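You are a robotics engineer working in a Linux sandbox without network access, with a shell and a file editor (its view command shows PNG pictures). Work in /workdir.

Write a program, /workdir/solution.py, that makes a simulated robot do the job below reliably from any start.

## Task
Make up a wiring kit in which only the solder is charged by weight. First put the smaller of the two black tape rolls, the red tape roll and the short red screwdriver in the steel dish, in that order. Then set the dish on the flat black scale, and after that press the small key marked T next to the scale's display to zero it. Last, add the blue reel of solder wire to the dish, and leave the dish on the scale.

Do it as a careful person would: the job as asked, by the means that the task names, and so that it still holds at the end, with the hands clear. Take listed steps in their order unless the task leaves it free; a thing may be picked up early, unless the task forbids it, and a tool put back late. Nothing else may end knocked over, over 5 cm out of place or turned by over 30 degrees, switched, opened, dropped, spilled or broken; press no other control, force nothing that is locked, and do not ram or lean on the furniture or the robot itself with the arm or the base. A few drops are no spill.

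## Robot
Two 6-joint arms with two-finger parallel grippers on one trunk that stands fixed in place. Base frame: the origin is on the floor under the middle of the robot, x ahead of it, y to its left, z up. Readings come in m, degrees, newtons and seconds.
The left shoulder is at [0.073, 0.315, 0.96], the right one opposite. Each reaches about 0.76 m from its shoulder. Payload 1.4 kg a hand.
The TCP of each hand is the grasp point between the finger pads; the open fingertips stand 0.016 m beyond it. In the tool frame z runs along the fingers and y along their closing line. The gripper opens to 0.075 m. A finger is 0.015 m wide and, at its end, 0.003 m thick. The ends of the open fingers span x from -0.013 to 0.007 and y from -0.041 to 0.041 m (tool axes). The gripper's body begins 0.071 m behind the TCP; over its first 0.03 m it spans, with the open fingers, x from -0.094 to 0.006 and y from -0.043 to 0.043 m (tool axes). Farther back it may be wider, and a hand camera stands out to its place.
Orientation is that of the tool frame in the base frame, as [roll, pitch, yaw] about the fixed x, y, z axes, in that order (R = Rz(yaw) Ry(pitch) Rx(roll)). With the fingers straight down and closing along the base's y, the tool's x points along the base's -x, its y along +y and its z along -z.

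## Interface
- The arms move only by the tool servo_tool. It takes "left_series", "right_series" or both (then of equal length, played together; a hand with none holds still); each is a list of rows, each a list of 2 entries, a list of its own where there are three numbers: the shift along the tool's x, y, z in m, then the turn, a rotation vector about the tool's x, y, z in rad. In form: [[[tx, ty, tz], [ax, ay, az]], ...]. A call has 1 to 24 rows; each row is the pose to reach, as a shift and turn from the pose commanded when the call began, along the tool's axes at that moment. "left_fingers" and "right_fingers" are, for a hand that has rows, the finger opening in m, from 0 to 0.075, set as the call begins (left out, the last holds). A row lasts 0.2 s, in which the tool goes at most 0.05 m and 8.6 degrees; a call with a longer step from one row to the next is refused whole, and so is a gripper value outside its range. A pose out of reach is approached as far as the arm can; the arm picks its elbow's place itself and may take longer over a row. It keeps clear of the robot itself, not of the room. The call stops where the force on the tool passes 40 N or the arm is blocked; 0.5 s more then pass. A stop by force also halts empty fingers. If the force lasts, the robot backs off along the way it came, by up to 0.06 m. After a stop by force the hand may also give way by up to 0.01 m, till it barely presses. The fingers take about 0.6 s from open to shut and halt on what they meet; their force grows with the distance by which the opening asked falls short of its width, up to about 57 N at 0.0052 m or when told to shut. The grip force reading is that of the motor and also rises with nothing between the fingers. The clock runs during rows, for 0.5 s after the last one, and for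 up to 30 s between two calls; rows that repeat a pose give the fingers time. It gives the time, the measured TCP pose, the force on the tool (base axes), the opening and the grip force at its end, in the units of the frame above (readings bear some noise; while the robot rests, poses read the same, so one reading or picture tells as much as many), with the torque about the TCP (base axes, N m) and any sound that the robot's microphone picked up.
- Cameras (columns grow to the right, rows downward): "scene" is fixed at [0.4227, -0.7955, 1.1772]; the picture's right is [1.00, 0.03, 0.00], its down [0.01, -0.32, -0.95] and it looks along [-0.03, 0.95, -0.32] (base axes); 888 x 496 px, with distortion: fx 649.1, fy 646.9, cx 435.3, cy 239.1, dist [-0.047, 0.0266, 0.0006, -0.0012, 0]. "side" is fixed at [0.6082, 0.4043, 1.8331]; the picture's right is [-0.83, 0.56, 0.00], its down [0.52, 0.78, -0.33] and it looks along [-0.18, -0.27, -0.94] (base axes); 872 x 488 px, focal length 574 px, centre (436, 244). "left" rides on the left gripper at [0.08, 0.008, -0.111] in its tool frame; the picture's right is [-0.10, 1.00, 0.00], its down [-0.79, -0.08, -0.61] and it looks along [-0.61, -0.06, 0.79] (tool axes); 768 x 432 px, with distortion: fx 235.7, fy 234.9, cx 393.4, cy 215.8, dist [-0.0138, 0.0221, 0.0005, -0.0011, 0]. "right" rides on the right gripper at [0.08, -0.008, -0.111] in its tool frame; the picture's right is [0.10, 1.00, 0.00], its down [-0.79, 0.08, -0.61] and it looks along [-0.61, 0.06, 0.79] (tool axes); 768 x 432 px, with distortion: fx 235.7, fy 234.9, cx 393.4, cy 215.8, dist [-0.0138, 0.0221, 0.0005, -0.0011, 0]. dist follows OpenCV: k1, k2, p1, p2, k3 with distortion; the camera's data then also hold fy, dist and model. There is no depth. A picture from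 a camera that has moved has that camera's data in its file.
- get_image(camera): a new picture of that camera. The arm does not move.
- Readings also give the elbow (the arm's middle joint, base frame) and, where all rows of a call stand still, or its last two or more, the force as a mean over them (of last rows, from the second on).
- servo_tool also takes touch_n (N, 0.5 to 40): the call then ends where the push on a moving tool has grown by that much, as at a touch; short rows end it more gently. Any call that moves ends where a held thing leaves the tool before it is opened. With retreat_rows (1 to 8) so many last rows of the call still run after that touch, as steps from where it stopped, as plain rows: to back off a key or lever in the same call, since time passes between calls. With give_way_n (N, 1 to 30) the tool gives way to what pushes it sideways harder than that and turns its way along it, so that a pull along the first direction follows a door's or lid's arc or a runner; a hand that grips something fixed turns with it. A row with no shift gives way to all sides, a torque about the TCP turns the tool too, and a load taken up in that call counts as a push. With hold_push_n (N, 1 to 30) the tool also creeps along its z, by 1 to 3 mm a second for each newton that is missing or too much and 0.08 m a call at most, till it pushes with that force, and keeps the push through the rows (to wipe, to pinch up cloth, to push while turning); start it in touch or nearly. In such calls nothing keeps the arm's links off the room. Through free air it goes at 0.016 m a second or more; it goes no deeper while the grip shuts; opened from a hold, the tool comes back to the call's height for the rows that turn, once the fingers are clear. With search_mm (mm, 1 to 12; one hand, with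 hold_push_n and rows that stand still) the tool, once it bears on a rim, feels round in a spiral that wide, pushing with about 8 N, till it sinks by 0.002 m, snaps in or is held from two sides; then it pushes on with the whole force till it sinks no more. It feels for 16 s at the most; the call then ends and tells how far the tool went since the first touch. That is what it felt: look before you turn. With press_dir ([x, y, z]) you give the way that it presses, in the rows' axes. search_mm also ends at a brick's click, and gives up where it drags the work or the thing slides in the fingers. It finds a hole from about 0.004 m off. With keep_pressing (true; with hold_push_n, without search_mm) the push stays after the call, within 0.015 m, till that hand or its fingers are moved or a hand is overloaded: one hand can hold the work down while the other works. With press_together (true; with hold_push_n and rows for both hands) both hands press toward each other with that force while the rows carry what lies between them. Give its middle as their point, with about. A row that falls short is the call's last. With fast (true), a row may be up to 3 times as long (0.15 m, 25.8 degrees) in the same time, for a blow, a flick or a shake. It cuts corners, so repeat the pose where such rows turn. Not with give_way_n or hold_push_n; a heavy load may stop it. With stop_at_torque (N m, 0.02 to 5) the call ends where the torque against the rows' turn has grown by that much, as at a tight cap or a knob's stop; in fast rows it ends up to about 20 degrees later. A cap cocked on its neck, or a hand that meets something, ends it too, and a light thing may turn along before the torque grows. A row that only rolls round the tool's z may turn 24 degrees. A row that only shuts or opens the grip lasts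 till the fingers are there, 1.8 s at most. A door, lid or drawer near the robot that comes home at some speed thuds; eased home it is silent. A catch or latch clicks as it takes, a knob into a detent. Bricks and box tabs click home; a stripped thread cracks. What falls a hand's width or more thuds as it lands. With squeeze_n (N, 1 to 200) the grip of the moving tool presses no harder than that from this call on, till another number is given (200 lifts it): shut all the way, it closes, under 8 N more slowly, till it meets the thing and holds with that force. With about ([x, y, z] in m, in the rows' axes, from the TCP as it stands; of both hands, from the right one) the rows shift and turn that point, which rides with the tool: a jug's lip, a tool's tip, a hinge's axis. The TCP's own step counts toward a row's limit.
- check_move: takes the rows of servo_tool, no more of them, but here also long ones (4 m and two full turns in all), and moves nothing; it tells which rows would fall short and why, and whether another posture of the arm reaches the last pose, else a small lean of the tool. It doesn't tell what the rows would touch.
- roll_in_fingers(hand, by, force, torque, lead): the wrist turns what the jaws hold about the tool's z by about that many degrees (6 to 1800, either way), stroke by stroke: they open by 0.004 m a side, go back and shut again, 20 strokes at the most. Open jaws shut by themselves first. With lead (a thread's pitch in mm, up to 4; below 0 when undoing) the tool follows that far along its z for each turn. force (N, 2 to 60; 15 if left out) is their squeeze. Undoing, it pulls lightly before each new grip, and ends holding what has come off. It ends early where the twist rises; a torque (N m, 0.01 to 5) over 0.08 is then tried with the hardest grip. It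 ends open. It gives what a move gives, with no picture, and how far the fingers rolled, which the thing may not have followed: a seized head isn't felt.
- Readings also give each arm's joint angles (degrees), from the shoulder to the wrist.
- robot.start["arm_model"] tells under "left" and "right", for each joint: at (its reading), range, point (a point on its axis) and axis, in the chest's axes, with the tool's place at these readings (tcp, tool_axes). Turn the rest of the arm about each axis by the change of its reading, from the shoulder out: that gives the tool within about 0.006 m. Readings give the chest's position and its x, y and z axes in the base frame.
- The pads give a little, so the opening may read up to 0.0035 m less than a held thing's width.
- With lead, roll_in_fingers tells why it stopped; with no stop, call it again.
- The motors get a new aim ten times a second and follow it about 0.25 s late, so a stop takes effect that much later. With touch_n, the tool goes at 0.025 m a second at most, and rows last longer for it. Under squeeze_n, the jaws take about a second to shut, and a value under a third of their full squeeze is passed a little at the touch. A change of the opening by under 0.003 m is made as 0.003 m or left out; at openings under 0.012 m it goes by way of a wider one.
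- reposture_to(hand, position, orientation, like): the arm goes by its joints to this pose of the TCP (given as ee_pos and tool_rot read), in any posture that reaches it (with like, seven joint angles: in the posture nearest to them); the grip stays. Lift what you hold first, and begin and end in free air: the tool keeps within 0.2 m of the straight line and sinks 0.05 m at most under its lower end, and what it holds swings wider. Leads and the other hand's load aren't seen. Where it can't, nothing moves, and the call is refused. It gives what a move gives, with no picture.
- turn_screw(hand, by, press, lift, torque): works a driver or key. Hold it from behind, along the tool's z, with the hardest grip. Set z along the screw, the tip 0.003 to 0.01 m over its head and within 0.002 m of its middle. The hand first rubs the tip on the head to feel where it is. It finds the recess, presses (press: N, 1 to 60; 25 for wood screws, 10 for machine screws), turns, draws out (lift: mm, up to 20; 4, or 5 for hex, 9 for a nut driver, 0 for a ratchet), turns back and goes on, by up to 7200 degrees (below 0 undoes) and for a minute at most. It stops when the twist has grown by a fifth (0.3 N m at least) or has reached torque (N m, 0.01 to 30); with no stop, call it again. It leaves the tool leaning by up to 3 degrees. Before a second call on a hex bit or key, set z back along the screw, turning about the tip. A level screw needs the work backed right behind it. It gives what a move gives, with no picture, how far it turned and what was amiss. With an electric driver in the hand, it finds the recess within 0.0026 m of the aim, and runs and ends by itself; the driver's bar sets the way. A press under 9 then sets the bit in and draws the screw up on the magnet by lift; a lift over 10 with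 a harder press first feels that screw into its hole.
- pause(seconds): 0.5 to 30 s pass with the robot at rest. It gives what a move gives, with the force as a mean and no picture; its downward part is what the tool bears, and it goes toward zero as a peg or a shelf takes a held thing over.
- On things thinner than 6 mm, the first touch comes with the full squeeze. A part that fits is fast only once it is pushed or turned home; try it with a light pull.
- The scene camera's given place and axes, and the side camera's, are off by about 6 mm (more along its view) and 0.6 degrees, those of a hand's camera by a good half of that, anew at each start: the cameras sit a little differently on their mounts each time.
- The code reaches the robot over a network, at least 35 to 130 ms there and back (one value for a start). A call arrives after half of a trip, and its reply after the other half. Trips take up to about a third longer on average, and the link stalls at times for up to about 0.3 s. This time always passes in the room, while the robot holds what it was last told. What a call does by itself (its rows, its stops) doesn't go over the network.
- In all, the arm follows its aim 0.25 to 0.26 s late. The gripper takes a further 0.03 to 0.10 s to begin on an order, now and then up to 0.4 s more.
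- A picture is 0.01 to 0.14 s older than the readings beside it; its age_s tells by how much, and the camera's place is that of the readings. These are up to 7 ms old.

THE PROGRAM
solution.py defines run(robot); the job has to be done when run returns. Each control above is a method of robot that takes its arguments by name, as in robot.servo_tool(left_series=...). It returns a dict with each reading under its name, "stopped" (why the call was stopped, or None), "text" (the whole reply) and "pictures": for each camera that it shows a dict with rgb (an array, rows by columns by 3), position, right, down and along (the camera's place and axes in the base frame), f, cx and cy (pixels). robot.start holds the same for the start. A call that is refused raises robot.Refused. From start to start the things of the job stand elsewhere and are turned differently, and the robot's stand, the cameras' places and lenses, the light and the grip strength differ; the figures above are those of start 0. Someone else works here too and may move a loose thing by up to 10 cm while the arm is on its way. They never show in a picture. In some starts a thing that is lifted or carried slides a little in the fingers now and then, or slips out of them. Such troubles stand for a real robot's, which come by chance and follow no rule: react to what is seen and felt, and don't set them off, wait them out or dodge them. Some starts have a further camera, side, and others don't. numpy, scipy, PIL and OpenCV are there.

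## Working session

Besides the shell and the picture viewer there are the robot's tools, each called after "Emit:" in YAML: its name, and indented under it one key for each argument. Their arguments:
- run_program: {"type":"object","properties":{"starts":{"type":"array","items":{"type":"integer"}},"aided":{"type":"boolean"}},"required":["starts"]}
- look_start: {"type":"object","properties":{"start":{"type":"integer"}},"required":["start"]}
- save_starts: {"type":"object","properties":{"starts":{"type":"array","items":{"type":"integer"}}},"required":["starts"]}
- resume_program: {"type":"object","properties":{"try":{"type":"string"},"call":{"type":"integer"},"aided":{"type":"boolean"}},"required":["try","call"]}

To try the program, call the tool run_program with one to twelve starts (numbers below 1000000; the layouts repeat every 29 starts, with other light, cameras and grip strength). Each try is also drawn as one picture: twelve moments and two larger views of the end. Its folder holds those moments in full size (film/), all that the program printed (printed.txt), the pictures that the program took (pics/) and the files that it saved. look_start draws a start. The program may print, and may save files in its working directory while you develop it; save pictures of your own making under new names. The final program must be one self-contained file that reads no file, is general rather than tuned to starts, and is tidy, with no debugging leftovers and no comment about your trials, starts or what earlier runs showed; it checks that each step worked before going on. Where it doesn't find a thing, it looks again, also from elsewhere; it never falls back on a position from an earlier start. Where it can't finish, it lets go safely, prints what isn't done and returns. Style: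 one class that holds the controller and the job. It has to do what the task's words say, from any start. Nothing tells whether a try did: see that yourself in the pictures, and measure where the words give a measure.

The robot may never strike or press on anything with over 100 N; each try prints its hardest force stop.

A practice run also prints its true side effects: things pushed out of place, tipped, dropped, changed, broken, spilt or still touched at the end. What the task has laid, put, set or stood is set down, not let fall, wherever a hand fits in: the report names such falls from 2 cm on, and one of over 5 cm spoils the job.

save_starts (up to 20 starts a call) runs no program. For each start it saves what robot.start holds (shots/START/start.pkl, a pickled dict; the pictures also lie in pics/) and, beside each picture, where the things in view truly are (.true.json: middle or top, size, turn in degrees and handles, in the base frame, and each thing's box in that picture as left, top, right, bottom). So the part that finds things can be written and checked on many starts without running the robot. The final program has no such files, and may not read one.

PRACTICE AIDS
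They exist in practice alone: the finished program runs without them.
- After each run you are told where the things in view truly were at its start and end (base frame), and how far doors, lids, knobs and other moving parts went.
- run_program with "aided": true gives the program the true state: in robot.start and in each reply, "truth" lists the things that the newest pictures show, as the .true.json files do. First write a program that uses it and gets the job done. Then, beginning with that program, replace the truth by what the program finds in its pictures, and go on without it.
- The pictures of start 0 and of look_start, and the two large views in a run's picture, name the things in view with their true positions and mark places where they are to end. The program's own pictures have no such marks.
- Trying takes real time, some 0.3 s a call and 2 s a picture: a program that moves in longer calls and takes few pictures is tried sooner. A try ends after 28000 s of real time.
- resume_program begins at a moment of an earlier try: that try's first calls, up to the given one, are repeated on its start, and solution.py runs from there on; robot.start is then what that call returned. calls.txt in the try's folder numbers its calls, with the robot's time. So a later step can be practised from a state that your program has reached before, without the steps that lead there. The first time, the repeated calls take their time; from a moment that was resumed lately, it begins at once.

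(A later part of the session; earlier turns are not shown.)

```bash
cd /workdir && cat src/0_head.py src/a_geometry.py src/b_camera.py
```

```text
"""Make up a wiring kit: fill the dish, set it on the scale, zero the scale, add the solder."""
from contextlib import suppress
from functools import partial
from types import SimpleNamespace as Record

import cv2
import numpy as np
from numpy.linalg import norm
from scipy import ndimage, sparse
from scipy.spatial import KDTree
from scipy.spatial.distance import cdist
from scipy.spatial.transform import Rotation

# The robot. Lengths are in metres.
SIDES = {"left": 1, "right": -1}
JOINTS = [0, 1, 3, 4, 5, 6]                     # the readings' third angle belongs to no joint
STRAIGHT_ELBOW = np.radians(14)
STIFFNESS = np.array([80, 80, 80, 10, 10, 10])  # of the joints, in N m per radian
OPEN = 0.075
FINGERTIPS = np.array([[0.006, -0.039, 0.016], [0.006, 0.039, 0.016]])      # as the hand's camera sees them, open
FINGER = [(0.016, -0.004, 0.003), (-0.004, -0.02, 0.008), (-0.035, -0.046, 0.017), (-0.047, -0.085, 0.02),
          (-0.066, -0.094, 0.024)]              # sections in the tool frame: z, far side's x, thickness
FINGER_BACK = 0.006                             # x of the straight side, which faces the camera
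PAD = np.array([-0.002, 0.0, 0.009])            # the point between the pads that is set on a thing's axis
UP = np.array([0.0, 0.0, 1.0])

# Expected spreads: joint offsets, joint sag, shift and turn of the camera on its mount; one pose; one ray.
ERROR_SPREAD = np.r_[np.radians([2.5] * 6 + [8] * 6), [0.004] * 3, np.radians([0.4] * 3)]
POSE_SPREAD = np.r_[[0.001] * 3, np.radians([0.15] * 3)]
RAY_NOISE = 0.0017

# Poses of the tools above all clutter: x, y, z, heading, lean, tilt.
PARKED = {"left": (0.24, 0.47, 1.0, 30, 0, 0), "right": (0.24, -0.47, 1.0, -30, 0, 0)}
SURVEY = {"left": [(0.38, 0.44, 0.97, 0, 3, 0), (0.49, 0.40, 0.99, -65, 2, -20), (0.40, 0.30, 0.97, -75, 0, -6),
                   (0.45, 0.30, 0.97, -5, 10, 0), (0.57, 0.30, 1.01, -75, 0, -30), (0.55, 0.27, 1.01, 70, 0, 28),
                   (0.41, 0.22, 0.97, 50, 0, 8), (0.42, 0.12, 0.98, -10, 14, -10), (0.44, 0.04, 0.98, -50, 26, 0),
                   (0.36, 0.06, 0.97, -90, 5, -4)],
          "right": [(0.38, -0.36, 0.98, 15, 2, 0), (0.42, -0.28, 0.99, 70, 0, 12), (0.44, -0.22, 0.98, 0, 10, -6),
                    (0.40, -0.20, 0.97, -55, 0, -6), (0.50, -0.10, 1.01, -45, 8, -26), (0.52, -0.12, 1.01, 85, 10, 26),
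                    (0.40, -0.04, 0.97, 10, 14, -8), (0.42, 0.06, 0.98, 50, 32, 0), (0.36, 0.0, 0.97, 100, 8, 12)]}
WORKSPACE = ((0.26, -0.48), (0.86, 0.56))       # corners of the area that is searched and mapped
HOVER = 0.045                                   # above its goal, where a hand takes a last look
GENTLE, FIRM = 0.012, 0.02                      # how far the command may lead a tool that bears on something
TRIES = 4
MISHAPS = 10                                    # so many, and the job is given up
NOMINAL_BENCH = 0.76                            # first guess of its height, measured in the survey



# ---------------------------------------------------------------- geometry

def unit(v):
    return v / np.maximum(norm(v, axis=-1, keepdims=True), 1e-12)


def skew(v):
    return np.cross(np.eye(3), v[..., None, :])


def make_pose(rotation, position):
    """4 x 4 poses from rotation matrices and positions; both may be stacks."""
    position = np.asarray(position, float)
    pose = np.zeros(np.broadcast_shapes(rotation.shape[:-2], position.shape[:-1]) + (4, 4))
    pose[..., :3, :3], pose[..., :3, 3], pose[..., 3, 3] = rotation, position, 1
    return pose


def tool_pose(position, heading, lean=0, tilt=0):
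    """Fingers down, their tips leaning out along the heading and tilted across it (degrees)."""
    angles = np.stack(np.broadcast_arrays(heading, -np.asarray(tilt), 180 - np.asarray(lean)), -1)
    rotation = Rotation.from_euler("ZXY", angles.reshape(-1, 3), degrees=True).as_matrix()
    return make_pose(rotation.reshape(angles.shape + (3,)), position)


def level_pose(position, turn=0):
    return tool_pose(position, turn, lean=180)


def shifted(pose, shift):
    return make_pose(pose[..., :3, :3], pose[..., :3, 3] + shift)


def difference(pose, other):
    """Shift and turn (base axes) that lead from other to pose."""
    turn = pose[..., :3, :3] @ np.swapaxes(other[..., :3, :3], -1, -2)
    turn = Rotation.from_matrix(turn.reshape(-1, 3, 3)).as_rotvec().reshape(turn.shape[:-1])
    return np.concatenate([pose[..., :3, 3] - other[..., :3, 3], turn], -1)


def nudged(pose, step):
    """The pose after a shift and turn as difference() gives them."""
    turn = Rotation.from_rotvec(step[..., 3:].reshape(-1, 3)).as_matrix()
    turn = turn.reshape(step.shape[:-1] + (3, 3))
    return make_pose(turn @ pose[..., :3, :3], pose[..., :3, 3] + step[..., :3])


def blend(start, end, share):
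    return nudged(start, share * difference(end, start))


def transform(pose, points):
    return points @ np.swapaxes(pose[..., :3, :3], -1, -2) + pose[..., None, :3, 3]


def direction(degrees):
    angle = np.radians(degrees)
    return np.stack([np.cos(angle), np.sin(angle), np.zeros_like(angle)], -1)


def bearing(vector):
    return np.degrees(np.arctan2(vector[..., 1], vector[..., 0]))


def wrapped(degrees):
    return (degrees + 180) % 360 - 180


def lattice(*axes):
    """All combinations of the values, one row each."""
    return np.stack(np.meshgrid(*axes, indexing="ij"), -1).reshape(-1, len(axes)).astype(float)


# -------------------------------------------------------------- kinematics

def read_arm(model, chest):
    """The six real joints of an arm as twists in the base frame."""
    points = transform(chest, np.array(model["point"])[JOINTS])
    axes = unit(np.array(model["axis"])[JOINTS] @ chest[:3, :3].T)
    twists = np.zeros((6, 4, 4))
    twists[:, :3, :3], twists[:, :3, 3] = skew(axes), np.cross(points, axes)
    tool = make_pose(Rotation.from_matrix(np.transpose(model["tool_axes"])).as_matrix(), model["tcp"])
    limits = np.radians(model["range"])[JOINTS]
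    limits[2, 0] = STRAIGHT_ELBOW
    return Record(points=points, axes=axes, twists=twists, tool=chest @ tool, limits=limits,
                  zero=np.radians(model["at"])[JOINTS])


def forward(arm, angles):
    """Tool pose, joint axes and joint points at these angles."""
    pose = np.broadcast_to(np.eye(4), angles.shape[:-1] + (4, 4))
    axes, points = [], []
    for joint, twist in enumerate(arm.twists):
        axes.append(pose[..., :3, :3] @ arm.axes[joint])
        points.append(pose[..., :3, :3] @ arm.points[joint] + pose[..., :3, 3])
        turn = (angles[..., joint] - arm.zero[joint])[..., None, None]
        pose = pose @ (np.eye(4) + np.sin(turn) * twist + (1 - np.cos(turn)) * twist @ twist)
    return pose @ arm.tool, np.stack(axes, -2), np.stack(points, -2)


def inverse(arm, poses):
    """Joint angles for the poses, and the degrees left to the nearest limit (below 0: out of reach)."""
    angles = np.zeros(poses.shape[:-2] + (6,)) + np.radians([0, 40, 80, 40, 90, 0])
    azimuth = bearing(poses[..., :3, 3] - arm.points[0])
    angles[..., 0] = np.radians(azimuth) * arm.axes[0, 2]
    angles[..., 5] = np.radians(wrapped(azimuth + 90 - bearing(poses[..., :3, 1]))) * (arm.axes[5] @ arm.tool[:3, 2])
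    for _ in range(12):
        pose, axes, points = forward(arm, angles)
        error = difference(poses, pose) * [1, 1, 1, 0.2, 0.2, 0.2]
        rows = np.concatenate([np.cross(axes, pose[..., None, :3, 3] - points), 0.2 * axes], -1)
        step = np.linalg.solve(rows @ np.swapaxes(rows, -1, -2) + 1e-5 * np.eye(6), rows @ error[..., None])[..., 0]
        step /= np.maximum(1, np.abs(step).max(-1, keepdims=True) / 0.5)
        angles = np.clip(angles + step, *arm.limits.T)
    margin = np.degrees(np.minimum(angles - arm.limits[:, 0], arm.limits[:, 1] - angles).min(-1))
    miss = norm(error, axis=-1)
    return angles, np.where(miss < 0.001, margin, -1000 * miss)


def joint_errors(arm, angles, errors):
    """How far the joints truly stand from their readings: an offset each, and sag under the arm's weight."""
    pose, axes, points = forward(arm, angles)
    forearm = 0.3 * points[..., 2, :] + 0.7 * points[..., 3, :]
    hand = 0.6 * points[..., 5, :] + 0.4 * pose[..., :3, 3]
    levers = np.stack([forearm] * 3 + [hand] * 3, -2) - points
    return errors[:6] + errors[6:12] * np.cross(axes, levers)[..., 2]


def load_sag(arm, angles, load):
    """How far the joints give under a load that rides with the tool."""
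    pose, axes, points = forward(arm, angles)
    levers = (pose @ load.pose)[..., None, :3, 3] - points
    return -load.weight * np.cross(axes, levers)[..., 2] / STIFFNESS


def true_tool(arm, angles, reading, errors):
    """Where the tool truly is when it reads so."""
    actual = forward(arm, angles + joint_errors(arm, angles, errors))[0]
    return actual @ np.linalg.inv(forward(arm, angles)[0]) @ reading


def true_camera(arm, view, errors):
    mount = nudged(view.mount, errors[12:])
    return true_tool(arm, view.angles, view.reading, errors) @ mount


# ----------------------------------------------------------------- cameras

def camera_pose(shot):
    axes = np.transpose([shot["right"], shot["down"], shot["along"]])
    return make_pose(Rotation.from_matrix(axes).as_matrix(), shot["position"])


def project(view, points):
    """Pixels of points of the base frame; far outside the picture for points behind the camera."""
    local = np.float32(view.pose[:3, :3].T @ (points.reshape(-1, 3) - view.pose[:3, 3]).T)
    x, y = np.clip(local[:2] / np.maximum(local[2], 1e-4), -3, 3)
    k1, k2, p1, p2, k3 = view.dist.tolist()
    (fx, _, cx), (_, fy, cy), _ = view.lens.tolist()
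    r2 = x * x + y * y
    radial = 1 + r2 * (k1 + r2 * (k2 + r2 * k3)) + 2 * (p2 * x + p1 * y)
    return np.stack([fx * (x * radial + p2 * r2) + cx, fy * (y * radial + p1 * r2) + cy], -1).reshape(points.shape[:-1] + (2,))


def sight_lines(view, pixels):
    """Unit rays through the pixels, in the camera's axes."""
    flat = cv2.undistortPointsIter(np.array(pixels, float).reshape(-1, 1, 2), view.lens, view.dist,
                                   None, None, (cv2.TERM_CRITERIA_COUNT, 20, 0))[:, 0]
    return unit(np.c_[flat, np.ones(len(flat))])


def sample(image, pixels):
    """The image's values at a two-dimensional array of pixels; 0 outside it."""
    return cv2.remap(image, pixels, None, cv2.INTER_LINEAR)


def plane_grid(low, high, step, height):
    """Points of a level plane; x grows along the rows and y along the columns."""
    x, y = np.meshgrid(np.arange(low[0], high[0], step), np.arange(low[1], high[1], step))
    return np.stack([x, y, np.full_like(x, height)], -1)


def gripper_parts(gap):
    """Corners of the convex parts of the gripper, in the tool frame."""
    parts = [lattice([-0.094, FINGER_BACK], [-0.05, 0.05], [-0.064, -0.095]), lattice([-0.075, 0], [-0.034, 0.034], [-0.08, -0.16])]
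    for side in (-1, 1):
        sections = [lattice([far, FINGER_BACK], side * (gap / 2 + np.array([0, thick])), [z]) for z, far, thick in FINGER]
        parts += [np.concatenate(pair) for pair in zip(sections, sections[1:])]
    return parts


def clear_part(view, mount, parts):
    """Mask of the pixels that these convex parts, which ride with the tool, do not hide."""
    mask = np.ones(view.rgb.shape[:2], np.float32)
    for part in parts:
        corners = project(Record(pose=mount, lens=view.lens, dist=view.dist), part)
        cv2.fillConvexPoly(mask, cv2.convexHull(np.int32(corners.round())), 0)
    return cv2.erode(mask, np.ones((5, 5)))


def find_fingertips(views):
    """Rays to the tips of the open fingers, which are what stays dark in all pictures of one hand."""
    view, tips = views[0], []
    for expected in project(Record(pose=view.mount, lens=view.lens, dist=view.dist), FINGERTIPS):
        left, top = expected.astype(int) - 22
        patch = np.percentile([each.rgb[top:top + 45, left:left + 45].max(2) for each in views], 80, axis=0)
        patch = cv2.resize(patch, None, fx=4, fy=4, interpolation=cv2.INTER_CUBIC)
        dark = patch < (np.percentile(patch, 3) + np.median(patch)) / 2
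        labels = ndimage.label(dark)[0]
        rows, columns = np.nonzero(labels == np.bincount(labels[-1][dark[-1]], minlength=2).argmax())
        end = rows <= rows.min() + 4
        tips.append([left + (columns[end].mean() - 1.5) / 4, top + (rows[end].mean() - 1.5) / 4])
    return sight_lines(view, tips)


def find_features(view, height):
    """SIFT features of the picture as seen from straight above, so that all views can be compared."""
    centre = view.pose[:3, 3]
    above = centre[2] - height
    step = 0.7 * above / view.lens[0, 0]
    grid = plane_grid(centre - 1.9 * above - 0.05, centre + 1.9 * above + 0.05, 10 * step, height)
    seen = grid[sample(view.clear, project(view, grid)) > 0]
    grid = plane_grid(seen.min(0), seen.max(0) + step, step, height)
    pixels = project(view, grid)
    plan = sample(cv2.cvtColor(view.rgb, cv2.COLOR_RGB2GRAY), pixels)
    usable = cv2.erode(sample(view.clear, pixels), np.ones((9, 9)))
    keys, looks = cv2.SIFT_create(2000, contrastThreshold=0.015).detectAndCompute(plan, np.uint8(usable > 0.99))
    if not keys:
        return Record(places=np.zeros((0, 3)), rays=np.zeros((0, 3)), looks=np.zeros((0, 128)))
    places = grid[0, 0] + np.array([[*np.subtract(key.pt, 0.25), 0] for key in keys]) * step
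    return Record(places=places, rays=sight_lines(view, project(view, places)),
                  looks=np.sqrt(looks / looks.sum(1, keepdims=True)))


def match_features(one, other):
    """Index pairs of features that look alike and fit one motion of the camera."""
    none = np.zeros((0, 2), int)
    if min(len(one.places), len(other.places)) < 15:
        return none
    likeness = one.looks @ other.looks.T
    likeness[cdist(one.places, other.places) > 0.12] = 0
    first, second = np.arange(len(likeness)), likeness.argmax(1)
    best, mutual = likeness.max(1), likeness.argmax(0)[second] == first
    likeness[first, second] = 0
    pairs = np.c_[first, second][mutual & (1 - best < 0.64 * (1 - likeness.max(1)))]
    if len(pairs) < 15:
        return none
    flat = [rays[:, :2] / rays[:, 2:] for rays in (one.rays[pairs[:, 0]], other.rays[pairs[:, 1]])]
    fits = cv2.findEssentialMat(*flat, np.eye(3), cv2.USAC_MAGSAC, 0.999, 0.005)[1]
    return pairs[fits.ravel() > 0] if fits is not None and fits.sum() >= 15 else none


def link_features(features):
    """For every feature, numbered through all pictures: its picture and its landmark (-1: none)."""
    starts = np.cumsum([0] + [len(found.places) for found in features])
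    links = np.concatenate([match_features(features[i], features[j]) + [starts[i], starts[j]]
                            for i in range(len(features)) for j in range(i)])
    graph = sparse.coo_matrix((np.ones(len(links)), links.T), shape=(starts[-1], starts[-1]))
    group = sparse.csgraph.connected_components(graph, directed=False)[1]
    picture = np.repeat(np.arange(len(features)), np.diff(starts))
    sightings = np.bincount(group)
    sound = (sightings > 1) & (sightings == np.bincount(np.unique(np.c_[group, picture], axis=0)[:, 0]))
    return picture, np.where(sound, np.cumsum(sound) - 1, -1)[group]


def ray_misfit(poses, rays, points):
    """Angles between rays and their points, in units of the pixel noise, with their slopes for camera and point."""
    offsets = points - poses[..., :3, 3]
    towards, seen = unit(offsets), (poses[..., :3, :3] @ rays[..., None])[..., 0]
    by_point = (np.eye(3) - towards[:, :, None] * towards[:, None, :]) / norm(offsets, axis=1)[:, None, None]
    by_camera = np.concatenate([-by_point, skew(seen)], 2)
    return (towards - seen) / RAY_NOISE, by_camera / RAY_NOISE, by_point / RAY_NOISE


def block_matrix(blocks, columns, count):
    """Sparse matrix with one block in each block row."""
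    rows, height, width = blocks.shape
    return sparse.bsr_matrix((blocks, columns, np.arange(rows + 1)), shape=(rows * height, count * width)).tocsr()


def slopes(function, at):
    value = function(at)
    return value, np.transpose([(function(at + step) - value) / 1e-6 for step in 1e-6 * np.eye(len(at))])
```

```bash
cd /workdir && cat src/c_things.py
```

```text
# ------------------------------------------------------------------ things

def ring(radius, count=24, depth=0.0):
    return radius * direction(np.arange(count) * 360 / count) - depth * UP


def patch(xs, ys):
    return lattice(xs, ys, [0])


def drum(radius, height):
    return np.concatenate([ring(share * radius, 40, depth) for share in (0.3, 0.7, 1) for depth in np.linspace(0, height, 5)])


def box_edge(half_x, half_y, corner, grow):
    """Points along the straight sides of a rectangle, moved outward by grow."""
    along = np.linspace(-1, 1, 5)
    return np.r_[patch(along * (half_x - corner), [-half_y - grow, half_y + grow]),
                 patch([-half_x - grow, half_x + grow], along * (half_y - corner))]


def handle_side(side, grow):
    """Points along one side of the screwdriver's handle, moved outward by grow."""
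    along, radius = np.array(HANDLE).T
    return np.c_[along, side * (radius + grow), 0 * along]


def cue(channel, absent, present, at, against=None):
    """Evidence for a thing: a channel's value at its points, or the contrast with other points."""
    return Record(channel=channel, middle=(absent + present) / 2, half=(present - absent) / 2, count=len(at),
                  points=at if against is None else np.r_[at, against])


# A thing's origin is the middle of its top face; for the screwdriver, the thickest place of its handle's axis,
# with x toward the blade; for the scale, the middle of its display, with x toward the key. The reel's x points
# to where the stiff end of its wire stands out.
HANDLE = [(-0.013, 0.0105), (-0.006, 0.013), (0.002, 0.0135), (0.010, 0.012), (0.018, 0.0095), (0.028, 0.0075),
          (0.038, 0.0085)]                      # places along the screwdriver and its radius there
SHANK = [(0.048, 0.003), (0.056, 0.003), (0.064, 0.003), (0.072, 0.003)]
BUTT, FERRULE = -0.019, 0.044
SCALE_MIDDLE, SCALE_HALF = np.array([0.0, 0.0857, 0.0]), np.array([0.085, 0.11])
KEY = np.array([0.055, 0.0, 0.003])
DISH_RIM, DISH_FLOOR, DISH_DEPTH = 0.0745, 0.063, 0.028     # two radii, and from the rim down to the floor
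DISH_HEIGHT, DISH_FLARE = 0.043, 20
WIRE = np.linspace([0.029, -0.0017, 0.003], [0.038, -0.010, 0.018], 15)
ROLL_SIDES = {"black tape": 50, "red tape": -55}            # degrees round the dish from its far side
THINGS = {
    "black tape": Record(radius=0.023, height=0.019, weight=0.2, turns=1, solid=drum(0.023, 0.019), cues=[
        cue("light", 0.0, 0.2, ring(0.0176, 16), ring(0.021, 16)), cue("light", 0.0, 0.15, ring(0.0176), ring(0.0143)),
        cue("light", 0.8, 0.5, ring(0.021, 12)), cue("red", 0.4, 0.2, ring(0.021, 12))]),
    "red tape": Record(radius=0.0285, height=0.016, weight=0.2, turns=1, solid=drum(0.0285, 0.016), cues=[
        cue("red", 0.2, 0.5, ring(0.0235, 12)), cue("red", 0.0, 0.45, ring(0.0265), ring(0.0305)),
        cue("red", 0.0, 0.45, ring(0.0215), ring(0.0172)), cue("red", 0.45, 0.25, ring(0.007, 6))]),
    "screwdriver": Record(radius=0.0135, height=0.0135, weight=0.4, turns=24, solid=np.concatenate(
        [ring(radius, 12)[:, [2, 0, 1]] + [along, 0, 0] for along, radius in HANDLE + SHANK]), cues=[
        cue("red", 0.2, 0.5, ring(0.007, 8)),
        cue("red", 0.2, 0.5, patch([0.02, 0.028, 0.036], [-0.003, 0.003])),
        cue("red", 0.2, 0.5, patch([-0.006, 0, 0.006], [-0.009])), cue("red", 0.2, 0.5, patch([-0.006, 0, 0.006], [0.009])),
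        cue("red", 0.0, 0.55, handle_side(1, -0.002), handle_side(1, 0.003)),
        cue("red", 0.0, 0.55, handle_side(-1, -0.002), handle_side(-1, 0.003)),
        cue("red", 0.0, 0.55, patch([BUTT + 0.003], [-0.003, 0.003]), patch([BUTT - 0.008], [-0.003, 0.003])),
        cue("red", 0.0, 0.55, patch([FERRULE - 0.003], [-0.003, 0.003]), patch([FERRULE + 0.007], [-0.003, 0.003]))]),
    "reel": Record(radius=0.026, height=0.028, weight=1.1, turns=1, solid=np.r_[drum(0.026, 0.028), WIRE], cues=[
        cue("blue", 0.05, 0.25, ring(0.0215, 12)), cue("blue", 0.0, 0.3, ring(0.019), ring(0.015)),
        cue("blue", 0.0, 0.3, ring(0.0245), ring(0.028)), cue("light", 0.6, 0.9, ring(0.0135, 8))]),
    "dish": Record(radius=DISH_RIM, height=DISH_HEIGHT, weight=3.9, turns=1, solid=np.concatenate(
        [ring(DISH_RIM + share * (DISH_FLOOR - DISH_RIM), 120, share * DISH_DEPTH) for share in np.linspace(0, 1, 8)]
        + [ring(share * DISH_FLOOR, 150, DISH_HEIGHT) for share in (0.3, 0.65, 1)]), cues=[
        cue("edge", 0.0, 0.08, ring(DISH_RIM)), cue("across", 0.0, 0.2, ring(DISH_RIM - 0.002, 48), ring(DISH_RIM + 0.002, 48)),
        cue("edge", 0.0, 0.05, ring(DISH_RIM, 48), ring(DISH_RIM + 0.005, 48)),
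        cue("edge", 0.0, 0.08, ring(DISH_FLOOR, 36, DISH_DEPTH)), cue("colour", 0.4, 0.2, ring(0.07, 16, 0.005))]),
    "scale": Record(radius=0.06, height=0.018, turns=36, solid=SCALE_MIDDLE + patch(
        *[np.linspace(-half, half, 40) for half in SCALE_HALF]), cues=[
        cue("green", 0.0, 0.04, patch([-0.008, 0.008], [-0.008, 0.008])),
        cue("light", 0.0, 0.5, box_edge(0.03, 0.012, 0.003, -0.0012), box_edge(0.03, 0.012, 0.003, 0.0012)),
        cue("light", 0.0, 0.3, box_edge(0.03, 0.012, 0.005, -0.003), box_edge(0.03, 0.012, 0.005, 0.006)),
        cue("light", 0.8, 0.5, patch([-0.06, -0.045, 0.04, 0.07], [0.02, 0.035])),
        cue("light", 0.0, 0.25, patch([-0.003, 0, 0.003], [0.0035]) + KEY, patch([-0.003, 0, 0.003], [0.012]) + KEY)]),
}


SCALE_OUTLINE = [cue("light", 0.0, 0.25, SCALE_MIDDLE + box_edge(*SCALE_HALF, 0.02, 0.005),
                     SCALE_MIDDLE + box_edge(*SCALE_HALF, 0.02, -0.005))]
KIT = ["black tape", "red tape", "screwdriver"]


def add_channels(view, bench):
    """Colour channels of a picture, balanced on the brightest part of the bench."""
    pixels = project(view, plane_grid(*WORKSPACE, 0.005, bench))
    colours = sample(view.rgb, pixels)[sample(view.clear, pixels) > 0.99].astype(np.float32)
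    view.white = np.maximum(np.median(colours[colours.min(1) >= np.percentile(colours.min(1), 85)], axis=0), 120)
    tone = view.rgb / view.white
    red, green, blue = cv2.split(tone)
    most, least, light = tone.max(2), tone.min(2), np.sqrt(tone.mean(2))
    view.channels = {"light": light, "across": light,
                     "edge": np.hypot(cv2.Sobel(light, -1, 1, 0), cv2.Sobel(light, -1, 0, 1)) / 8,
                     "thin": cv2.dilate(np.abs(light - cv2.medianBlur(light, 5)), np.ones((2, 2))),
                     "red": (red - green - 0.7 * np.abs(green - blue)) / (red + 0.12),
                     "blue": (blue - red) / (blue + 0.12), "colour": (most - least) / (most + 0.25),
                     "green": (green - (red + blue) / 2) / (green + 0.12) * (least > 0.6 * most)}


def view_worth(offsets):
    """How much a camera at these offsets from a thing tells about it: the nearer and steeper, the more."""
    distance = norm(offsets, axis=-1)
    return np.clip(offsets[..., 2] / distance - 0.3, 0, 1) * np.minimum(0.3 / distance, 1.5) ** 2


def likeness(cues, poses, views):
    """From 0 to 1: how well all the cues are met at each pose, over the views that show it."""
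    met, seen = np.zeros((2, len(cues), len(poses)))
    for view in views:
        worth = view_worth(view.pose[:3, 3] - poses[:, :3, 3])
        near = np.flatnonzero(worth > 0.1)
        for index, each in enumerate(cues if len(near) else []):
            pixels = project(view, transform(poses[near], each.points))
            value, clear = sample(view.channels[each.channel], pixels), sample(view.clear, pixels) > 0.99
            if len(each.points) > each.count:
                value, clear = value[:, :each.count] - value[:, each.count:], clear[:, :each.count] & clear[:, each.count:]
            value = np.abs(value) if each.channel == "across" else value
            met[index, near] += worth[near] * (clear * (0.5 + 0.5 * np.tanh((value - each.middle) / each.half))).mean(1)
            seen[index, near] += worth[near] * clear.mean(1)
    return np.exp(np.log((met + 0.01) / (seen + 0.08)).mean(0))


def refine(cues, pose, views, reach):
    """Climb to the best pose nearby; reach is the first step for each part of a shift and turn."""
    random = np.random.default_rng(0)
    for shrink in (1, 1, 0.6, 0.6, 0.4, 0.25, 0.15, 0.1):
        poses = np.r_[[pose], nudged(pose, shrink * random.uniform(-1, 1, (100, 6)) * reach)]
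        scores = likeness(cues, poses, views)
        pose = poses[scores.argmax()]
    return pose, scores.max()


def region(low, high, heights):
    """The places to try in a search of a rectangle."""
    return lattice(np.arange(low[0], high[0], 0.003), np.arange(low[1], high[1], 0.003), heights)


def search(thing, views, places, z_reach=0.0):
    """The best pose for a thing at or near these places, and its likeness there."""
    def scored(cues, poses):
        return np.concatenate([likeness(cues, part, views) for part in np.array_split(poses, len(poses) // 5000 + 1)])

    places = places[np.argsort(-scored(thing.cues[:1], level_pose(places)))[:max(300, len(places) // 80)]]
    poses = level_pose(places[:, None], np.arange(thing.turns) * 360 / thing.turns).reshape(-1, 4, 4)
    scores, found = scored(thing.cues, poses), []
    for _ in range(3):
        best = poses[scores.argmax()]
        found.append(refine(thing.cues, best, views, [0.002, 0.002, z_reach, 0, 0, 0.09 * (thing.turns > 1)]))
        scores[norm(difference(poses, best) * [1, 1, 1, 0, 0, 0.02], axis=1) < 0.014] = 0
    pose, score = max(found, key=lambda candidate: candidate[1])
    if thing is THINGS["reel"]:
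        poses = level_pose(pose[:3, 3], np.arange(0, 360, 3))
        pose = poses[likeness([cue("thin", 0.02, 0.12, WIRE)], poses, views).argmax()]
    return pose, score


def shows_zero(scale, view):
    """Whether the writing on the display is as narrow as "0 g": ink beside its middle, none toward its ends."""
    pose, score = refine(THINGS["scale"].cues, scale, [view], [0.002, 0.002, 0, 0, 0, 0.03])
    face = plane_grid((-0.027, -0.0075), (0.027, 0.0075), 0.0005, 0)
    light = sample(view.channels["light"], project(view, transform(pose, face)))
    ink = cv2.morphologyEx(light, cv2.MORPH_BLACKHAT, np.ones((1, 11))).mean(0)
    middle, ends = ([ink[np.abs(face[0, :, 0] - side * place) < half].mean() for side in (-1, 1)]
                    for place, half in ((0.009, 0.005), (0.022, 0.004)))
    return score > 0.5 and min(middle) > 0.04 and max(ends) < 0.2 * min(middle)


# ----------------------------------------------------------------- clutter

def clutter_votes(view):
    """For each pixel, a little above 0 where something stands in the way and down to -1 where the bench is bare."""
    tone = view.rgb / view.white
    pale = np.clip((tone.min(2) - 0.4) / 0.2, 0, 1) * np.clip((tone.min(2) / (tone.max(2) + 1e-3) - 0.6) / 0.15, 0, 1)
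    small = cv2.resize(view.rgb, None, fx=0.25, fy=0.25, interpolation=cv2.INTER_AREA)
    ground = cv2.resize(cv2.medianBlur(small, 27), view.rgb.shape[1::-1]) / view.white
    even = np.clip(2 - np.abs(np.sqrt(tone) - np.sqrt(ground)).max(2) / 0.1, 0, 1)
    bare = np.float32(np.maximum(pale, even * np.where(ground.max(2) > 0.4, 1, 0.35)))
    bare = cv2.dilate(cv2.erode(bare, np.ones((5, 5))), np.ones((3, 3)))
    return (0.2 - 1.2 * bare) * view.clear


def find_clutter(views, bench):
    """Points that fill whatever stands on the bench: the space through which no picture shows it bare."""
    cells = np.float32(plane_grid(*WORKSPACE, 0.004, bench) + np.arange(0.004, 0.16, 0.005)[:, None, None, None] * UP)
    rows = cells.reshape(-1, cells.shape[2], 3)
    filled = sum(sample(clutter_votes(view), project(view, rows)) for view in views).reshape(cells.shape[:3]) > 0.7
    cores = ndimage.binary_erosion(filled[6:], np.ones((1, 3, 3)))      # thin streaks over low things have none
    filled[6:] = ndimage.binary_dilation(cores, np.ones((3, 3, 3)), iterations=3, mask=filled[6:])
    labels = ndimage.label(filled, np.ones((3, 3, 3)))[0]
    sizes = np.bincount(labels.ravel())[labels] * filled
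    real = sizes > np.where(np.isin(labels, labels[:6]), 20, 250)       # a small speck must stand on the bench
    return cells[np.logical_or.accumulate(real[::-1])[::-1]]


def fence_behind(scale, outward):
    """Points for a wall beyond the scale's far, outer edges; a pale wall does not show in the clutter."""
    middle = transform(scale, SCALE_MIDDLE[None])[0]
    offsets = lattice(np.arange(0.02, 0.22, 0.01), outward * np.arange(0.05, 0.22, 0.01), np.arange(0, 0.24, 0.01))
    return middle + offsets[(np.abs(offsets @ scale[:3, :2]) > SCALE_HALF + 0.005).any(1)]


def gripper_outline(gap):
    """Points on the fingers, the body and the camera, in the tool frame."""
    parts = [lattice(np.linspace(-0.094, FINGER_BACK, 6), np.linspace(-0.05, 0.05, 6), [-0.064]),
             lattice([-0.08, -0.044, -0.005], [-0.036, 0, 0.036], [-0.1, -0.14, -0.18]),
             lattice([0.066, 0.083, 0.103], [-0.025, 0, 0.025], [-0.098, -0.117, -0.136]), lattice([0.025, 0.045], [0], [-0.12])]
    ends, fars, thicks = np.array(FINGER[::-1]).T
    for z in (0.016, 0.009, 0.002, -0.006, -0.015, -0.025, -0.036, -0.047):
        outer = gap / 2 + np.interp(z, ends, thicks)
        parts.append(lattice(np.linspace(np.interp(z, ends, fars), FINGER_BACK, 3), [-outer, outer], [z]))
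    return np.concatenate(parts)


def crowding(poses, outline, obstacles, bench, margin):
    """For each pose of the tool and each point of its outline, how far it comes within the margin of anything."""
    points = transform(poses, outline)
    distance = np.minimum(obstacles.query(points, distance_upper_bound=np.max(margin))[0], points[..., 2] - bench + 0.006)
    return np.maximum(1 - distance / margin, 0) ** 3
```

```bash
cd /workdir && cat src/f_motion.py src/g_plan.py
```

```text
class WiringKit:
    """The controller and the job."""

    def __init__(self, robot):
        self.robot, self.reply = robot, robot.start
        chest = make_pose(np.transpose(self.reply["chest axes"]), self.reply["chest position"])
        self.arms = {}
        for hand in SIDES:
            arm = self.arms[hand] = read_arm(self.reply["arm_model"][hand], chest)
            arm.command = self.reading(hand)
            arm.mount = np.linalg.inv(arm.command) @ camera_pose(self.reply["pictures"][hand])
            arm.errors, arm.residual = np.zeros(18), np.zeros(6)
        self.bench, self.clutter, self.landmarks = NOMINAL_BENCH, None, None
        self.poses, self.missing, self.outward = {}, set(THINGS), None
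        self.active, self.target, self.held, self.zeroed = None, None, None, False
        self.failed, self.mishaps = [], 0

    # ---------------------------------------------------------------- motion

    def reading(self, hand):
        rotation = Rotation.from_euler("xyz", self.reply[hand + "_tool_rot"], degrees=True)
        return make_pose(rotation.as_matrix(), self.reply[hand + "_ee_pos"])

    def angles(self, hand):
        return np.radians(self.reply[hand + "_joint angles"])[JOINTS]

    def gap(self, hand):
        return self.reply[hand + "_finger_gap"]

    def tool(self, hand):
        """Where the tool truly is."""
        arm = self.arms[hand]
        return nudged(true_tool(arm, self.angles(hand), self.reading(hand), arm.errors), arm.residual)

    def holds(self, hand):
        return self.held is not None and self.held.hand == hand

    def above(self, hand, poses, height):
        """The poses so much higher: straight up with a load, else along the fingers' faces."""
        across = poses[..., :3, 1] * (not self.holds(hand))
        way = UP - across * across[..., 2:]
        return shifted(poses, height * way / way[..., 2:])

    def command_for(self, hand, poses):
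        """What the arm must be told so that the tool, with what it holds, truly comes to these poses."""
        arm = self.arms[hand]
        poses = nudged(poses, -arm.residual)
        angles = inverse(arm, poses)[0]
        errors = joint_errors(arm, angles, arm.errors) + (load_sag(arm, angles, self.held) if self.holds(hand) else 0)
        return forward(arm, angles - errors)[0] @ np.linalg.inv(forward(arm, angles)[0]) @ poses

    def servo(self, hand, commands, speed, **options):
        """Lead the commanded pose through these poses, easing in and out."""
        arm, self.active = self.arms[hand], hand
        corners = np.concatenate([[arm.command], commands])
        legs = difference(corners[1:], corners[:-1])
        marks = np.r_[0, np.cumsum(np.maximum(norm(legs[:, :3], axis=1), 0.35 * norm(legs[:, 3:], axis=1)) + 1e-9)]
        count = int(1.25 * marks[-1] / (0.2 * speed)) + 1
        time = np.arange(1, count + 1) / count
        place = np.interp(marks[-1] * (time - 0.25 * np.sin(2 * np.pi * time) / (2 * np.pi)), marks, range(len(marks)))
        leg = np.minimum(place.astype(int), len(legs) - 1)
        rows = nudged(corners[leg], legs[leg] * (place - leg)[:, None])
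        for batch in np.array_split(rows, -(-count // 24)):
            steps = difference(batch, arm.command).reshape(-1, 2, 3) @ arm.command[:3, :3]
            self.reply = self.robot.servo_tool(**{hand + "_series": steps.tolist()}, **options)
            arm.command = self.reading(hand) if self.reply["stopped"] or "out of reach" in self.reply["text"] else batch[-1]
            if self.reply["stopped"]:
                raise RuntimeError(f"the {hand} arm was stopped: {self.reply['stopped']}")

    def fingers(self, hand, opening):
        """Set the opening. Closing jaws can end the call early; the gap tells how it went."""
        with suppress(RuntimeError):
            self.servo(hand, [self.arms[hand].command], 0.1, **{hand + "_fingers": float(np.clip(opening, 0, OPEN))})

    def settle(self, hand, goal, tolerance=0.0015, push=FIRM):
        """Make up for the soft joints till the tool is at the goal or bears lightly on something. Returns the rest."""
        arm = self.arms[hand]
        for _ in range(7):
            error = difference(goal, self.tool(hand))
            lag = difference(arm.command, self.command_for(hand, self.tool(hand)))[:3]
            if np.abs(error * [1, 1, 1, 0.06, 0.06, 0.06]).max() < tolerance or lag @ unit(error[:3]) > push:
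                break
            self.servo(hand, [nudged(arm.command, error)], 0.05)
        return difference(goal, self.tool(hand))[:3]

    def arc(self, hand, start, end):
        """Poses on the way from start to end when all joints turn evenly, which never leads out of reach."""
        first, last = inverse(self.arms[hand], np.array([start, end]))[0]
        return forward(self.arms[hand], np.linspace(first, last, 13)[1:])[0]

    def swing(self, hand, place):
        """Go to one of the fixed places above the clutter."""
        path = self.arc(hand, self.tool(hand), tool_pose(place[:3], *place[3:]))
        self.servo(hand, self.command_for(hand, path), 0.18)

    def park(self, hand):
        self.swing(hand, PARKED[hand])

    # ----------------------------------------------------------- calibration

    def picture(self, hand):
        """A picture from the hand's camera, with its pose as far as it is known."""
        arm = self.arms[hand]
        shot = self.robot.get_image(camera=hand)["pictures"][hand]
        lens = np.array([[shot["f"], 0, shot["cx"]], [0, shot.get("fy", shot["f"]), shot["cy"]], [0, 0, 1]])
        view = Record(hand=hand, rgb=np.asarray(shot["rgb"], np.uint8), lens=lens, mount=arm.mount,
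                      dist=np.array(shot.get("dist", [0] * 5), float), angles=self.angles(hand),
                      reading=camera_pose(shot) @ np.linalg.inv(arm.mount))
        view.pose = true_camera(arm, view, arm.errors)
        view.clear = clear_part(view, nudged(arm.mount, arm.errors[12:]), gripper_parts(self.gap(hand)) + self.load(hand))
        arm.view = view
        return view

    def survey(self, variant):
        """Picture the bench from both hands; each variant does so from other places."""
        views = []
        for hand in SIDES:
            self.withdraw(hand) if self.poses else self.park(hand)
        for hand, arm in self.arms.items():
            for place in SURVEY[hand]:
                self.swing(hand, place + variant * np.array([-0.025, 0, 0, 15, 0, 0]))
                views.append(self.picture(hand))
            self.park(hand)
            arm.tips = find_fingertips([view for view in views if view.hand == hand])
        return views

    def model_misfit(self, views, errors):
        """How badly these arm errors explain the cameras' poses and the fingertips, in units of the spreads."""
        misfits, extras = [], []
        for (hand, arm), own in zip(self.arms.items(), errors.reshape(2, -1)):
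            mine = [view for view in views if view.hand == hand]
            stack = Record(mount=arm.mount, angles=np.array([view.angles for view in mine]),
                           reading=np.array([view.reading for view in mine]))
            misfits.append(difference(np.array([view.pose for view in mine]), true_camera(arm, stack, own)) / POSE_SPREAD)
            extras += [own / ERROR_SPREAD, ray_misfit(nudged(arm.mount, own[12:]), arm.tips, FINGERTIPS)[0] / 1.5]
        return np.concatenate([part.ravel() for part in misfits + extras])

    def calibrate(self, views):
        """Fit the cameras' poses, the landmarks that they share and the errors of both arms together."""
        features = [find_features(view, self.bench) for view in views]
        picture, landmark = link_features(features)
        used = landmark >= 0
        picture, landmark = picture[used], landmark[used]
        rays, places, looks = (np.concatenate([getattr(found, key) for found in features])[used]
                               for key in ("rays", "places", "looks"))
        count, size = landmark.max() + 1, 6 * len(views)
        points, errors = np.zeros((count, 3)), np.zeros(36)
        points[landmark] = places
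        for turn in range(36):
            poses = np.array([view.pose for view in views])
            misfit, by_camera, by_point = ray_misfit(poses[picture], rays, points[landmark])
            weight = (1 + (norm(misfit, axis=1) / max(1.4, 40 * 0.8 ** turn)) ** 2)[:, None, None] ** -0.5
            by_camera, by_point, weighted = by_camera * weight, by_point * weight, (misfit * weight[:, 0]).ravel()
            firmness = np.tile((10 + 1e5 * 0.6 ** turn) * np.eye(3), (count, 1, 1))
            np.add.at(firmness, landmark, np.swapaxes(by_point, 1, 2) @ by_point)
            give = block_matrix(np.linalg.inv(firmness), np.arange(count), count)
            by_camera = block_matrix(by_camera, picture, len(views) + 6)
            by_point = block_matrix(by_point, landmark, count)
            coupling, pull = by_camera.T @ by_point, by_point.T @ weighted
            model, by_error = slopes(lambda trial: self.model_misfit(views, trial), errors)
            by_model = np.c_[np.eye(len(model), size) / np.tile(POSE_SPREAD, len(views)), by_error]
            normal = (by_camera.T @ by_camera - coupling @ give @ coupling.T).toarray() + by_model.T @ by_model
            step = -np.linalg.solve(normal, by_camera.T @ weighted - coupling @ (give @ pull) + by_model.T @ model)
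            points -= (give @ (pull + coupling.T @ step)).reshape(-1, 3)
            errors += step[size:]
            for view, pose in zip(views, nudged(poses, step[:size].reshape(-1, 6))):
                view.pose = pose
        for arm, own in zip(self.arms.values(), errors.reshape(2, -1)):
            arm.errors = own
        for view in views:
            view.clear = clear_part(view, nudged(view.mount, self.arms[view.hand].errors[12:]), gripper_parts(OPEN))
        fits = norm(misfit, axis=1) < 2.5
        fits &= np.bincount(landmark[fits], minlength=count)[landmark] >= 3
        self.landmarks = Record(points=points[landmark[fits]], looks=looks[fits])

    def look(self, hand):
        """A picture whose pose is fixed by the landmarks in it; this also corrects the arm's model here."""
        arm, view = self.arms[hand], self.picture(hand)
        expected = view.pose
        found, marks = find_features(view, self.bench), self.landmarks
        towards = unit(marks.points - expected[:3, 3]) @ expected[:3, :3]
        likeness = (found.looks @ marks.looks.T) * (found.rays @ towards.T > np.cos(0.06))
        alike = likeness.max(1) > 0.9
        rays, points = found.rays[alike], marks.points[likeness.argmax(1)[alike]]
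        for turn in range(15):
            misfit, by_camera, _ = ray_misfit(view.pose, rays, points)
            weight = 0.5 / (1 + (norm(misfit, axis=1) / max(2.5, 20 * 0.75 ** turn)) ** 2)[:, None, None]
            rows = np.r_[(by_camera * weight).reshape(-1, 6), np.diag(0.5 / POSE_SPREAD)]
            misfits = np.r_[(misfit * weight[:, 0]).ravel(), difference(view.pose, expected) * 0.5 / POSE_SPREAD]
            view.pose = nudged(view.pose, -np.linalg.lstsq(rows, misfits, rcond=None)[0])
        to_tool = np.linalg.inv(nudged(arm.mount, arm.errors[12:]))
        arm.residual = difference(view.pose @ to_tool, expected @ to_tool)
        view.support = int((norm(misfit, axis=1) < 3).sum())
        add_channels(view, self.bench)
        return view

    # -------------------------------------------------------------- planning

    def contents(self):
        """The things that lie in the dish."""
        loose = [name for name in KIT + ["reel"] if name not in self.missing and not (self.held and self.held.name == name)]
        return [name for name in loose if norm((self.poses[name] - self.poses["dish"])[:2, 3]) < DISH_RIM - 0.01]

    def dish_on_scale(self):
        middle = (np.linalg.inv(self.poses["scale"]) @ self.poses["dish"])[:3, 3] - SCALE_MIDDLE
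        return (np.abs(middle[:2]) < 0.035).all()

    def load(self, hand):
        """A list with the points of what this hand holds, in the tool frame."""
        return [transform(self.held.pose, THINGS[self.held.name].solid)] if self.holds(hand) else []

    def outline(self, hand, gap):
        return np.concatenate([gripper_outline(gap)] + [points[::7] for points in self.load(hand)])

    def obstacles(self, *ignored):
        """The clutter and the things of the job, as far as they are at rest."""
        if self.held:
            ignored += (self.held.name, *(self.contents() if self.held.name == "dish" else []))
        solids = [transform(pose, THINGS[name].solid) for name, pose in self.poses.items() if name not in ignored]
        fence = fence_behind(self.poses["scale"], self.outward)
        return KDTree(np.concatenate([self.clutter, fence] + solids), compact_nodes=False, balanced_tree=False)

    def strain(self, hand, poses):
        """A cost for poses near the joints' limits or with the elbow nearly straight; it soars out of reach."""
        angles, margin = inverse(self.arms[hand], poses)
        stretch = np.maximum(50 - np.degrees(angles[..., 2]), 0) / 10
        return stretch ** 2 + np.maximum(1 - margin / 12, 0) ** 2 * 3 + np.maximum(3 - margin, 0) * 5

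    def goal_costs(self, hand, goals, gap, *ignored):
        """How awkward each goal is for the hand to come down to."""
        costs = np.maximum(self.strain(hand, goals), self.strain(hand, self.above(hand, goals, HOVER)))
        for failed in self.failed:
            costs += 3 * np.exp(-(norm(difference(goals, failed) * [20, 20, 20, 2, 2, 2], axis=1)) ** 2)
        near = costs < costs.min() + 30
        outline = self.outline(hand, gap)
        margins = np.where(outline[:, 2] < -0.06, 0.035, 0.018)         # wider for the gripper's body and camera
        costs[near] += crowding(goals[near], outline, self.obstacles(*ignored), self.bench, margins).sum(1)
        return np.where(near, costs, np.inf)

    def travel(self, hand, goal):
        """Go to the goal by a way that is no higher than it must be to clear everything."""
        arm, start = self.arms[hand], self.tool(hand)
        shares = np.r_[0, 0, 0, np.linspace(0, 1, 13), 1, 1, 1]
        raised = np.r_[0.25, 0.5, 0.75, np.ones(13), 2 / 3, 1 / 3, 0]
        if self.holds(hand) and self.held.name == "dish":
            line = blend(start, goal, shares[:, None])
        else:
            line = np.r_[[start], self.arc(hand, start, goal)][np.int32(np.round(12 * shares))]
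        line[-4:] = goal
        lowest = min(start[2, 3], goal[2, 3])
        rise, pull = lattice(np.arange(0, 0.15, 0.015), [0, 0.03, 0.07]).T[:, :, None, None]
        inward = unit((arm.points[0] - line[:, :3, 3]) * [1, 1, 0])
        paths = shifted(line, raised[:, None] * (np.maximum(lowest + rise - line[:, 2:3, 3], 0) * UP + pull * inward))
        margin, detour = (0.04, 15) if self.holds(hand) else (0.055, 8)     # a load is carried low
        costs = self.strain(hand, paths).max(1) + detour * (rise + pull).ravel()
        closeness = crowding(paths, self.outline(hand, self.gap(hand)), self.obstacles(), self.bench, margin)
        costs += (3 * closeness.max(2) + closeness.sum(2) / 8).sum(1)
        self.servo(hand, self.command_for(hand, paths[costs.argmin()]), 0.08 if self.holds(hand) else 0.15)

    def viewpoint(self, hand, target, radius, earlier):
        """A free pose from which the hand's camera sees the target well, from another side than the earlier views."""
        arm, tool = self.arms[hand], self.tool(hand)
        spread = np.linspace(-0.14, 0.14, 8)
        places = lattice(target[0] + spread, target[1] + spread, self.bench + np.array([0.14, 0.18]))[:, None]
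        turns = bearing(target - arm.points[0]) + np.arange(-90, 91, 30)
        if self.holds(hand):
            turns = level_pose([0, 0, 0], turns - bearing(tool[:3, 1]) + 90) @ tool
        else:
            turns = tool_pose([0, 0, 0], *lattice(turns, [0, 15, 30], [-25, 0, 25]).T)
        poses = make_pose(turns[:, :3, :3], places).reshape(-1, 4, 4)
        camera = Record(pose=arm.mount, lens=arm.view.lens, dist=arm.view.dist, rgb=arm.view.rgb)
        clear = clear_part(camera, arm.mount, gripper_parts(self.gap(hand)) + self.load(hand))
        seen = sample(clear, project(camera, transform(np.linalg.inv(poses), target + ring(radius + 0.01, 12)))).mean(1)
        offsets = (poses @ arm.mount)[:, :3, 3] - target
        costs = -4 * seen ** 3 * np.sqrt(view_worth(offsets))
        costs += 0.3 * norm(difference(poses, tool) * [3, 3, 3, 1, 1, 1], axis=1)
        for view in earlier:
            costs += 8 * np.maximum(0.55 - norm(unit(offsets) - unit(view.pose[:3, 3] - target), axis=1), 0)
        best = np.argsort(costs)[:1200]
        poses, obstacles = poses[best], self.obstacles()
        costs = costs[best] + self.strain(hand, poses)
        costs += crowding(poses, self.outline(hand, self.gap(hand)), obstacles, self.bench, 0.04).sum(1)
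        sight = target + offsets[best, None] * np.linspace(0.3, 0.8, 12)[:, None]
        costs += 2 * np.isfinite(obstacles.query(sight, distance_upper_bound=0.012)[0]).any(1)
        return poses[costs.argmin()]

    def nearest_hand(self, point):
        return min(SIDES, key=lambda hand: norm(self.arms[hand].points[0] - point))

    def plan_grasp(self, name):
        """Hand, pose and opening to take a thing from its sides, with the fingertips just over what it lies on."""
        thing, pose = THINGS[name], self.poses[name]
        hand, opening = self.nearest_hand(self.poses["dish"][:3, 3]), min(2 * thing.radius + 0.02, OPEN)
        if thing.turns == 1:
            angles = lattice(np.arange(0, 360, 10), np.arange(0, 45, 8), [0])
        else:
            angles = lattice(bearing(pose[:3, 0]) + np.array([-5, 0, 5, 180]), np.arange(0, 58, 3), np.arange(-12, 13, 6))
        turns = tool_pose([0, 0, 0], *angles.T)
        tips = transform(turns, lattice([FINGER[0][1], FINGER_BACK], [-opening / 2, opening / 2], [FINGER[0][0]]) - PAD)[..., 2].min(1)
        middle = pose[:3, 3] + (0.004 * pose[:3, 0] if thing.turns > 1 else 0)
        clearance = 0.007 if name == "red tape" else 0.004      # a cord lies against this roll
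        grasps = shifted(turns, middle + np.outer(clearance - thing.height - tips, UP) - turns[:, :3, :3] @ PAD)
        costs = self.goal_costs(hand, grasps, opening, name) + (angles[:, 1] / 30) ** 2 + (angles[:, 2] / 12) ** 2
        if name == "reel":
            wire = transform(np.linalg.inv(grasps) @ pose, WIRE)
            room = np.maximum(thing.radius - np.abs(wire[..., 1]), wire[..., 0] - FINGER_BACK).min(1)
            costs += (np.maximum(0.02 - room, 0) / 0.005) ** 2
        return hand, grasps[costs.argmin()], opening

    def pinches(self, dish):
        """Poses with the dish's wall between the fingers: a row for each place on the rim, a column for each grip."""
        around, side, lean = np.moveaxis(lattice(np.arange(0, 360, 15), [-1, 1], np.arange(0, 31, 10)).reshape(24, -1, 3), -1, 0)
        depth = 0.019 - 0.006 * np.sin(np.radians(lean[..., None]))
        wall = (np.interp(depth, [0, DISH_DEPTH], [DISH_RIM, DISH_FLOOR]) - 0.003) * direction(around) - depth * UP
        turns = tool_pose([0, 0, 0], around + 90 * side, lean, -DISH_FLARE * side)
        return dish @ shifted(turns, wall - turns[..., :3, :3] @ PAD)

    def plan_pinch(self):
        """Hand, pose and opening to take the dish by its wall such that it can be set on the scale as well."""
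        opening, plans = 0.03, []
        here, there = self.pinches(self.poses["dish"]), self.pinches(self.seats_on_scale()[0, 0])
        for hand in SIDES:
            take, leave = (self.goal_costs(hand, poses.reshape(-1, 4, 4), opening, "dish").reshape(poses.shape[:2])
                           + self.strain(hand, shifted(poses, 0.08 * UP)) / 3 for poses in (here, there))
            costs = take + leave.min(0)
            plans.append((costs.min(), hand, here.reshape(-1, 4, 4)[costs.argmin()], opening))
        return min(plans, key=lambda plan: plan[0])[1:]

    def seats_on_scale(self):
        """Poses for the dish on the scale, a little away from display and key: a row for each spot, a column for each turn."""
        spots = SCALE_MIDDLE + patch([0, -0.012], [0.015, 0.005, 0.025]) + THINGS["dish"].height * UP
        seats = level_pose(transform(self.poses["scale"], spots)[:, None], np.arange(0, 360, 10))
        return seats @ make_pose(self.poses["dish"][:3, :3], [0, 0, 0])

    def seats_in_dish(self, name):
        """Poses for a thing in the dish: the rolls side by side at its far wall, the screwdriver on them, the reel beside."""
        thing, dish = THINGS[name], self.poses["dish"]
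        black, red = self.poses["black tape"][:3, 3], self.poses["red tape"][:3, 3]
        if name == "screwdriver":
            turns = bearing(black - red) + np.array([0, -8, 8])
            rest = 0.003 * unit(red - black)
            return np.r_[level_pose(red + rest + 0.013 * UP, turns), level_pose(black + 0.013 * UP, turns + 180)]
        spots = patch(*[np.arange(-0.045, 0.046, 0.001)] * 2)
        room = DISH_FLOOR - norm(spots, axis=1) + 0.009 * (name == "reel")      # the sloping wall guides it in
        spots = transform(dish, spots + (thing.height - DISH_DEPTH) * UP)
        for other in self.contents():
            solid = transform(self.poses[other], THINGS[other].solid)
            room = np.minimum(room, cdist(spots[:, :2], solid[:, :2]).min(1))
        if name in ROLL_SIDES:
            wish = direction(bearing(dish[:3, 3]) + self.outward * ROLL_SIDES[name])
            room = np.minimum(room, thing.radius + 0.003) + 0.2 * spots @ wish
        return level_pose(spots[room.argmax()], np.arange(0, 360, 10))

    def plan_release(self, seats, *ignored):
        """Hand, pose and opening to leave the held thing at one of these poses."""
        hand = self.held.hand
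        goals, opening = seats.reshape(-1, 4, 4) @ np.linalg.inv(self.held.pose), self.gap(hand) + 0.012
        costs = self.goal_costs(hand, goals, opening, *ignored) + 0.5 * norm(difference(goals, self.tool(hand))[:, 3:], axis=1)
        return hand, goals[costs.argmin()], opening

    def plan_press(self):
        """Hand, pose and opening to set the shut fingers' tips on the key."""
        key = transform(self.poses["scale"], KEY[None])[0]
        hand, angles = self.nearest_hand(key), lattice(np.arange(0, 360, 15), [0, 8, 16, 24], [-16, -8, 0, 8, 16])
        turns = tool_pose([0, 0, 0], *angles.T)
        goals = shifted(turns, key - turns[:, :3, :3] @ [0.001, 0, FINGER[0][0]])
        costs = self.goal_costs(hand, goals, 0, "scale") + (norm(angles[:, 1:], axis=1) / 15) ** 2
        costs += crowding(goals, gripper_outline(0), self.obstacles("scale"), 0, 0.04).sum(1) / 4
        return hand, goals[costs.argmin()], 0
```

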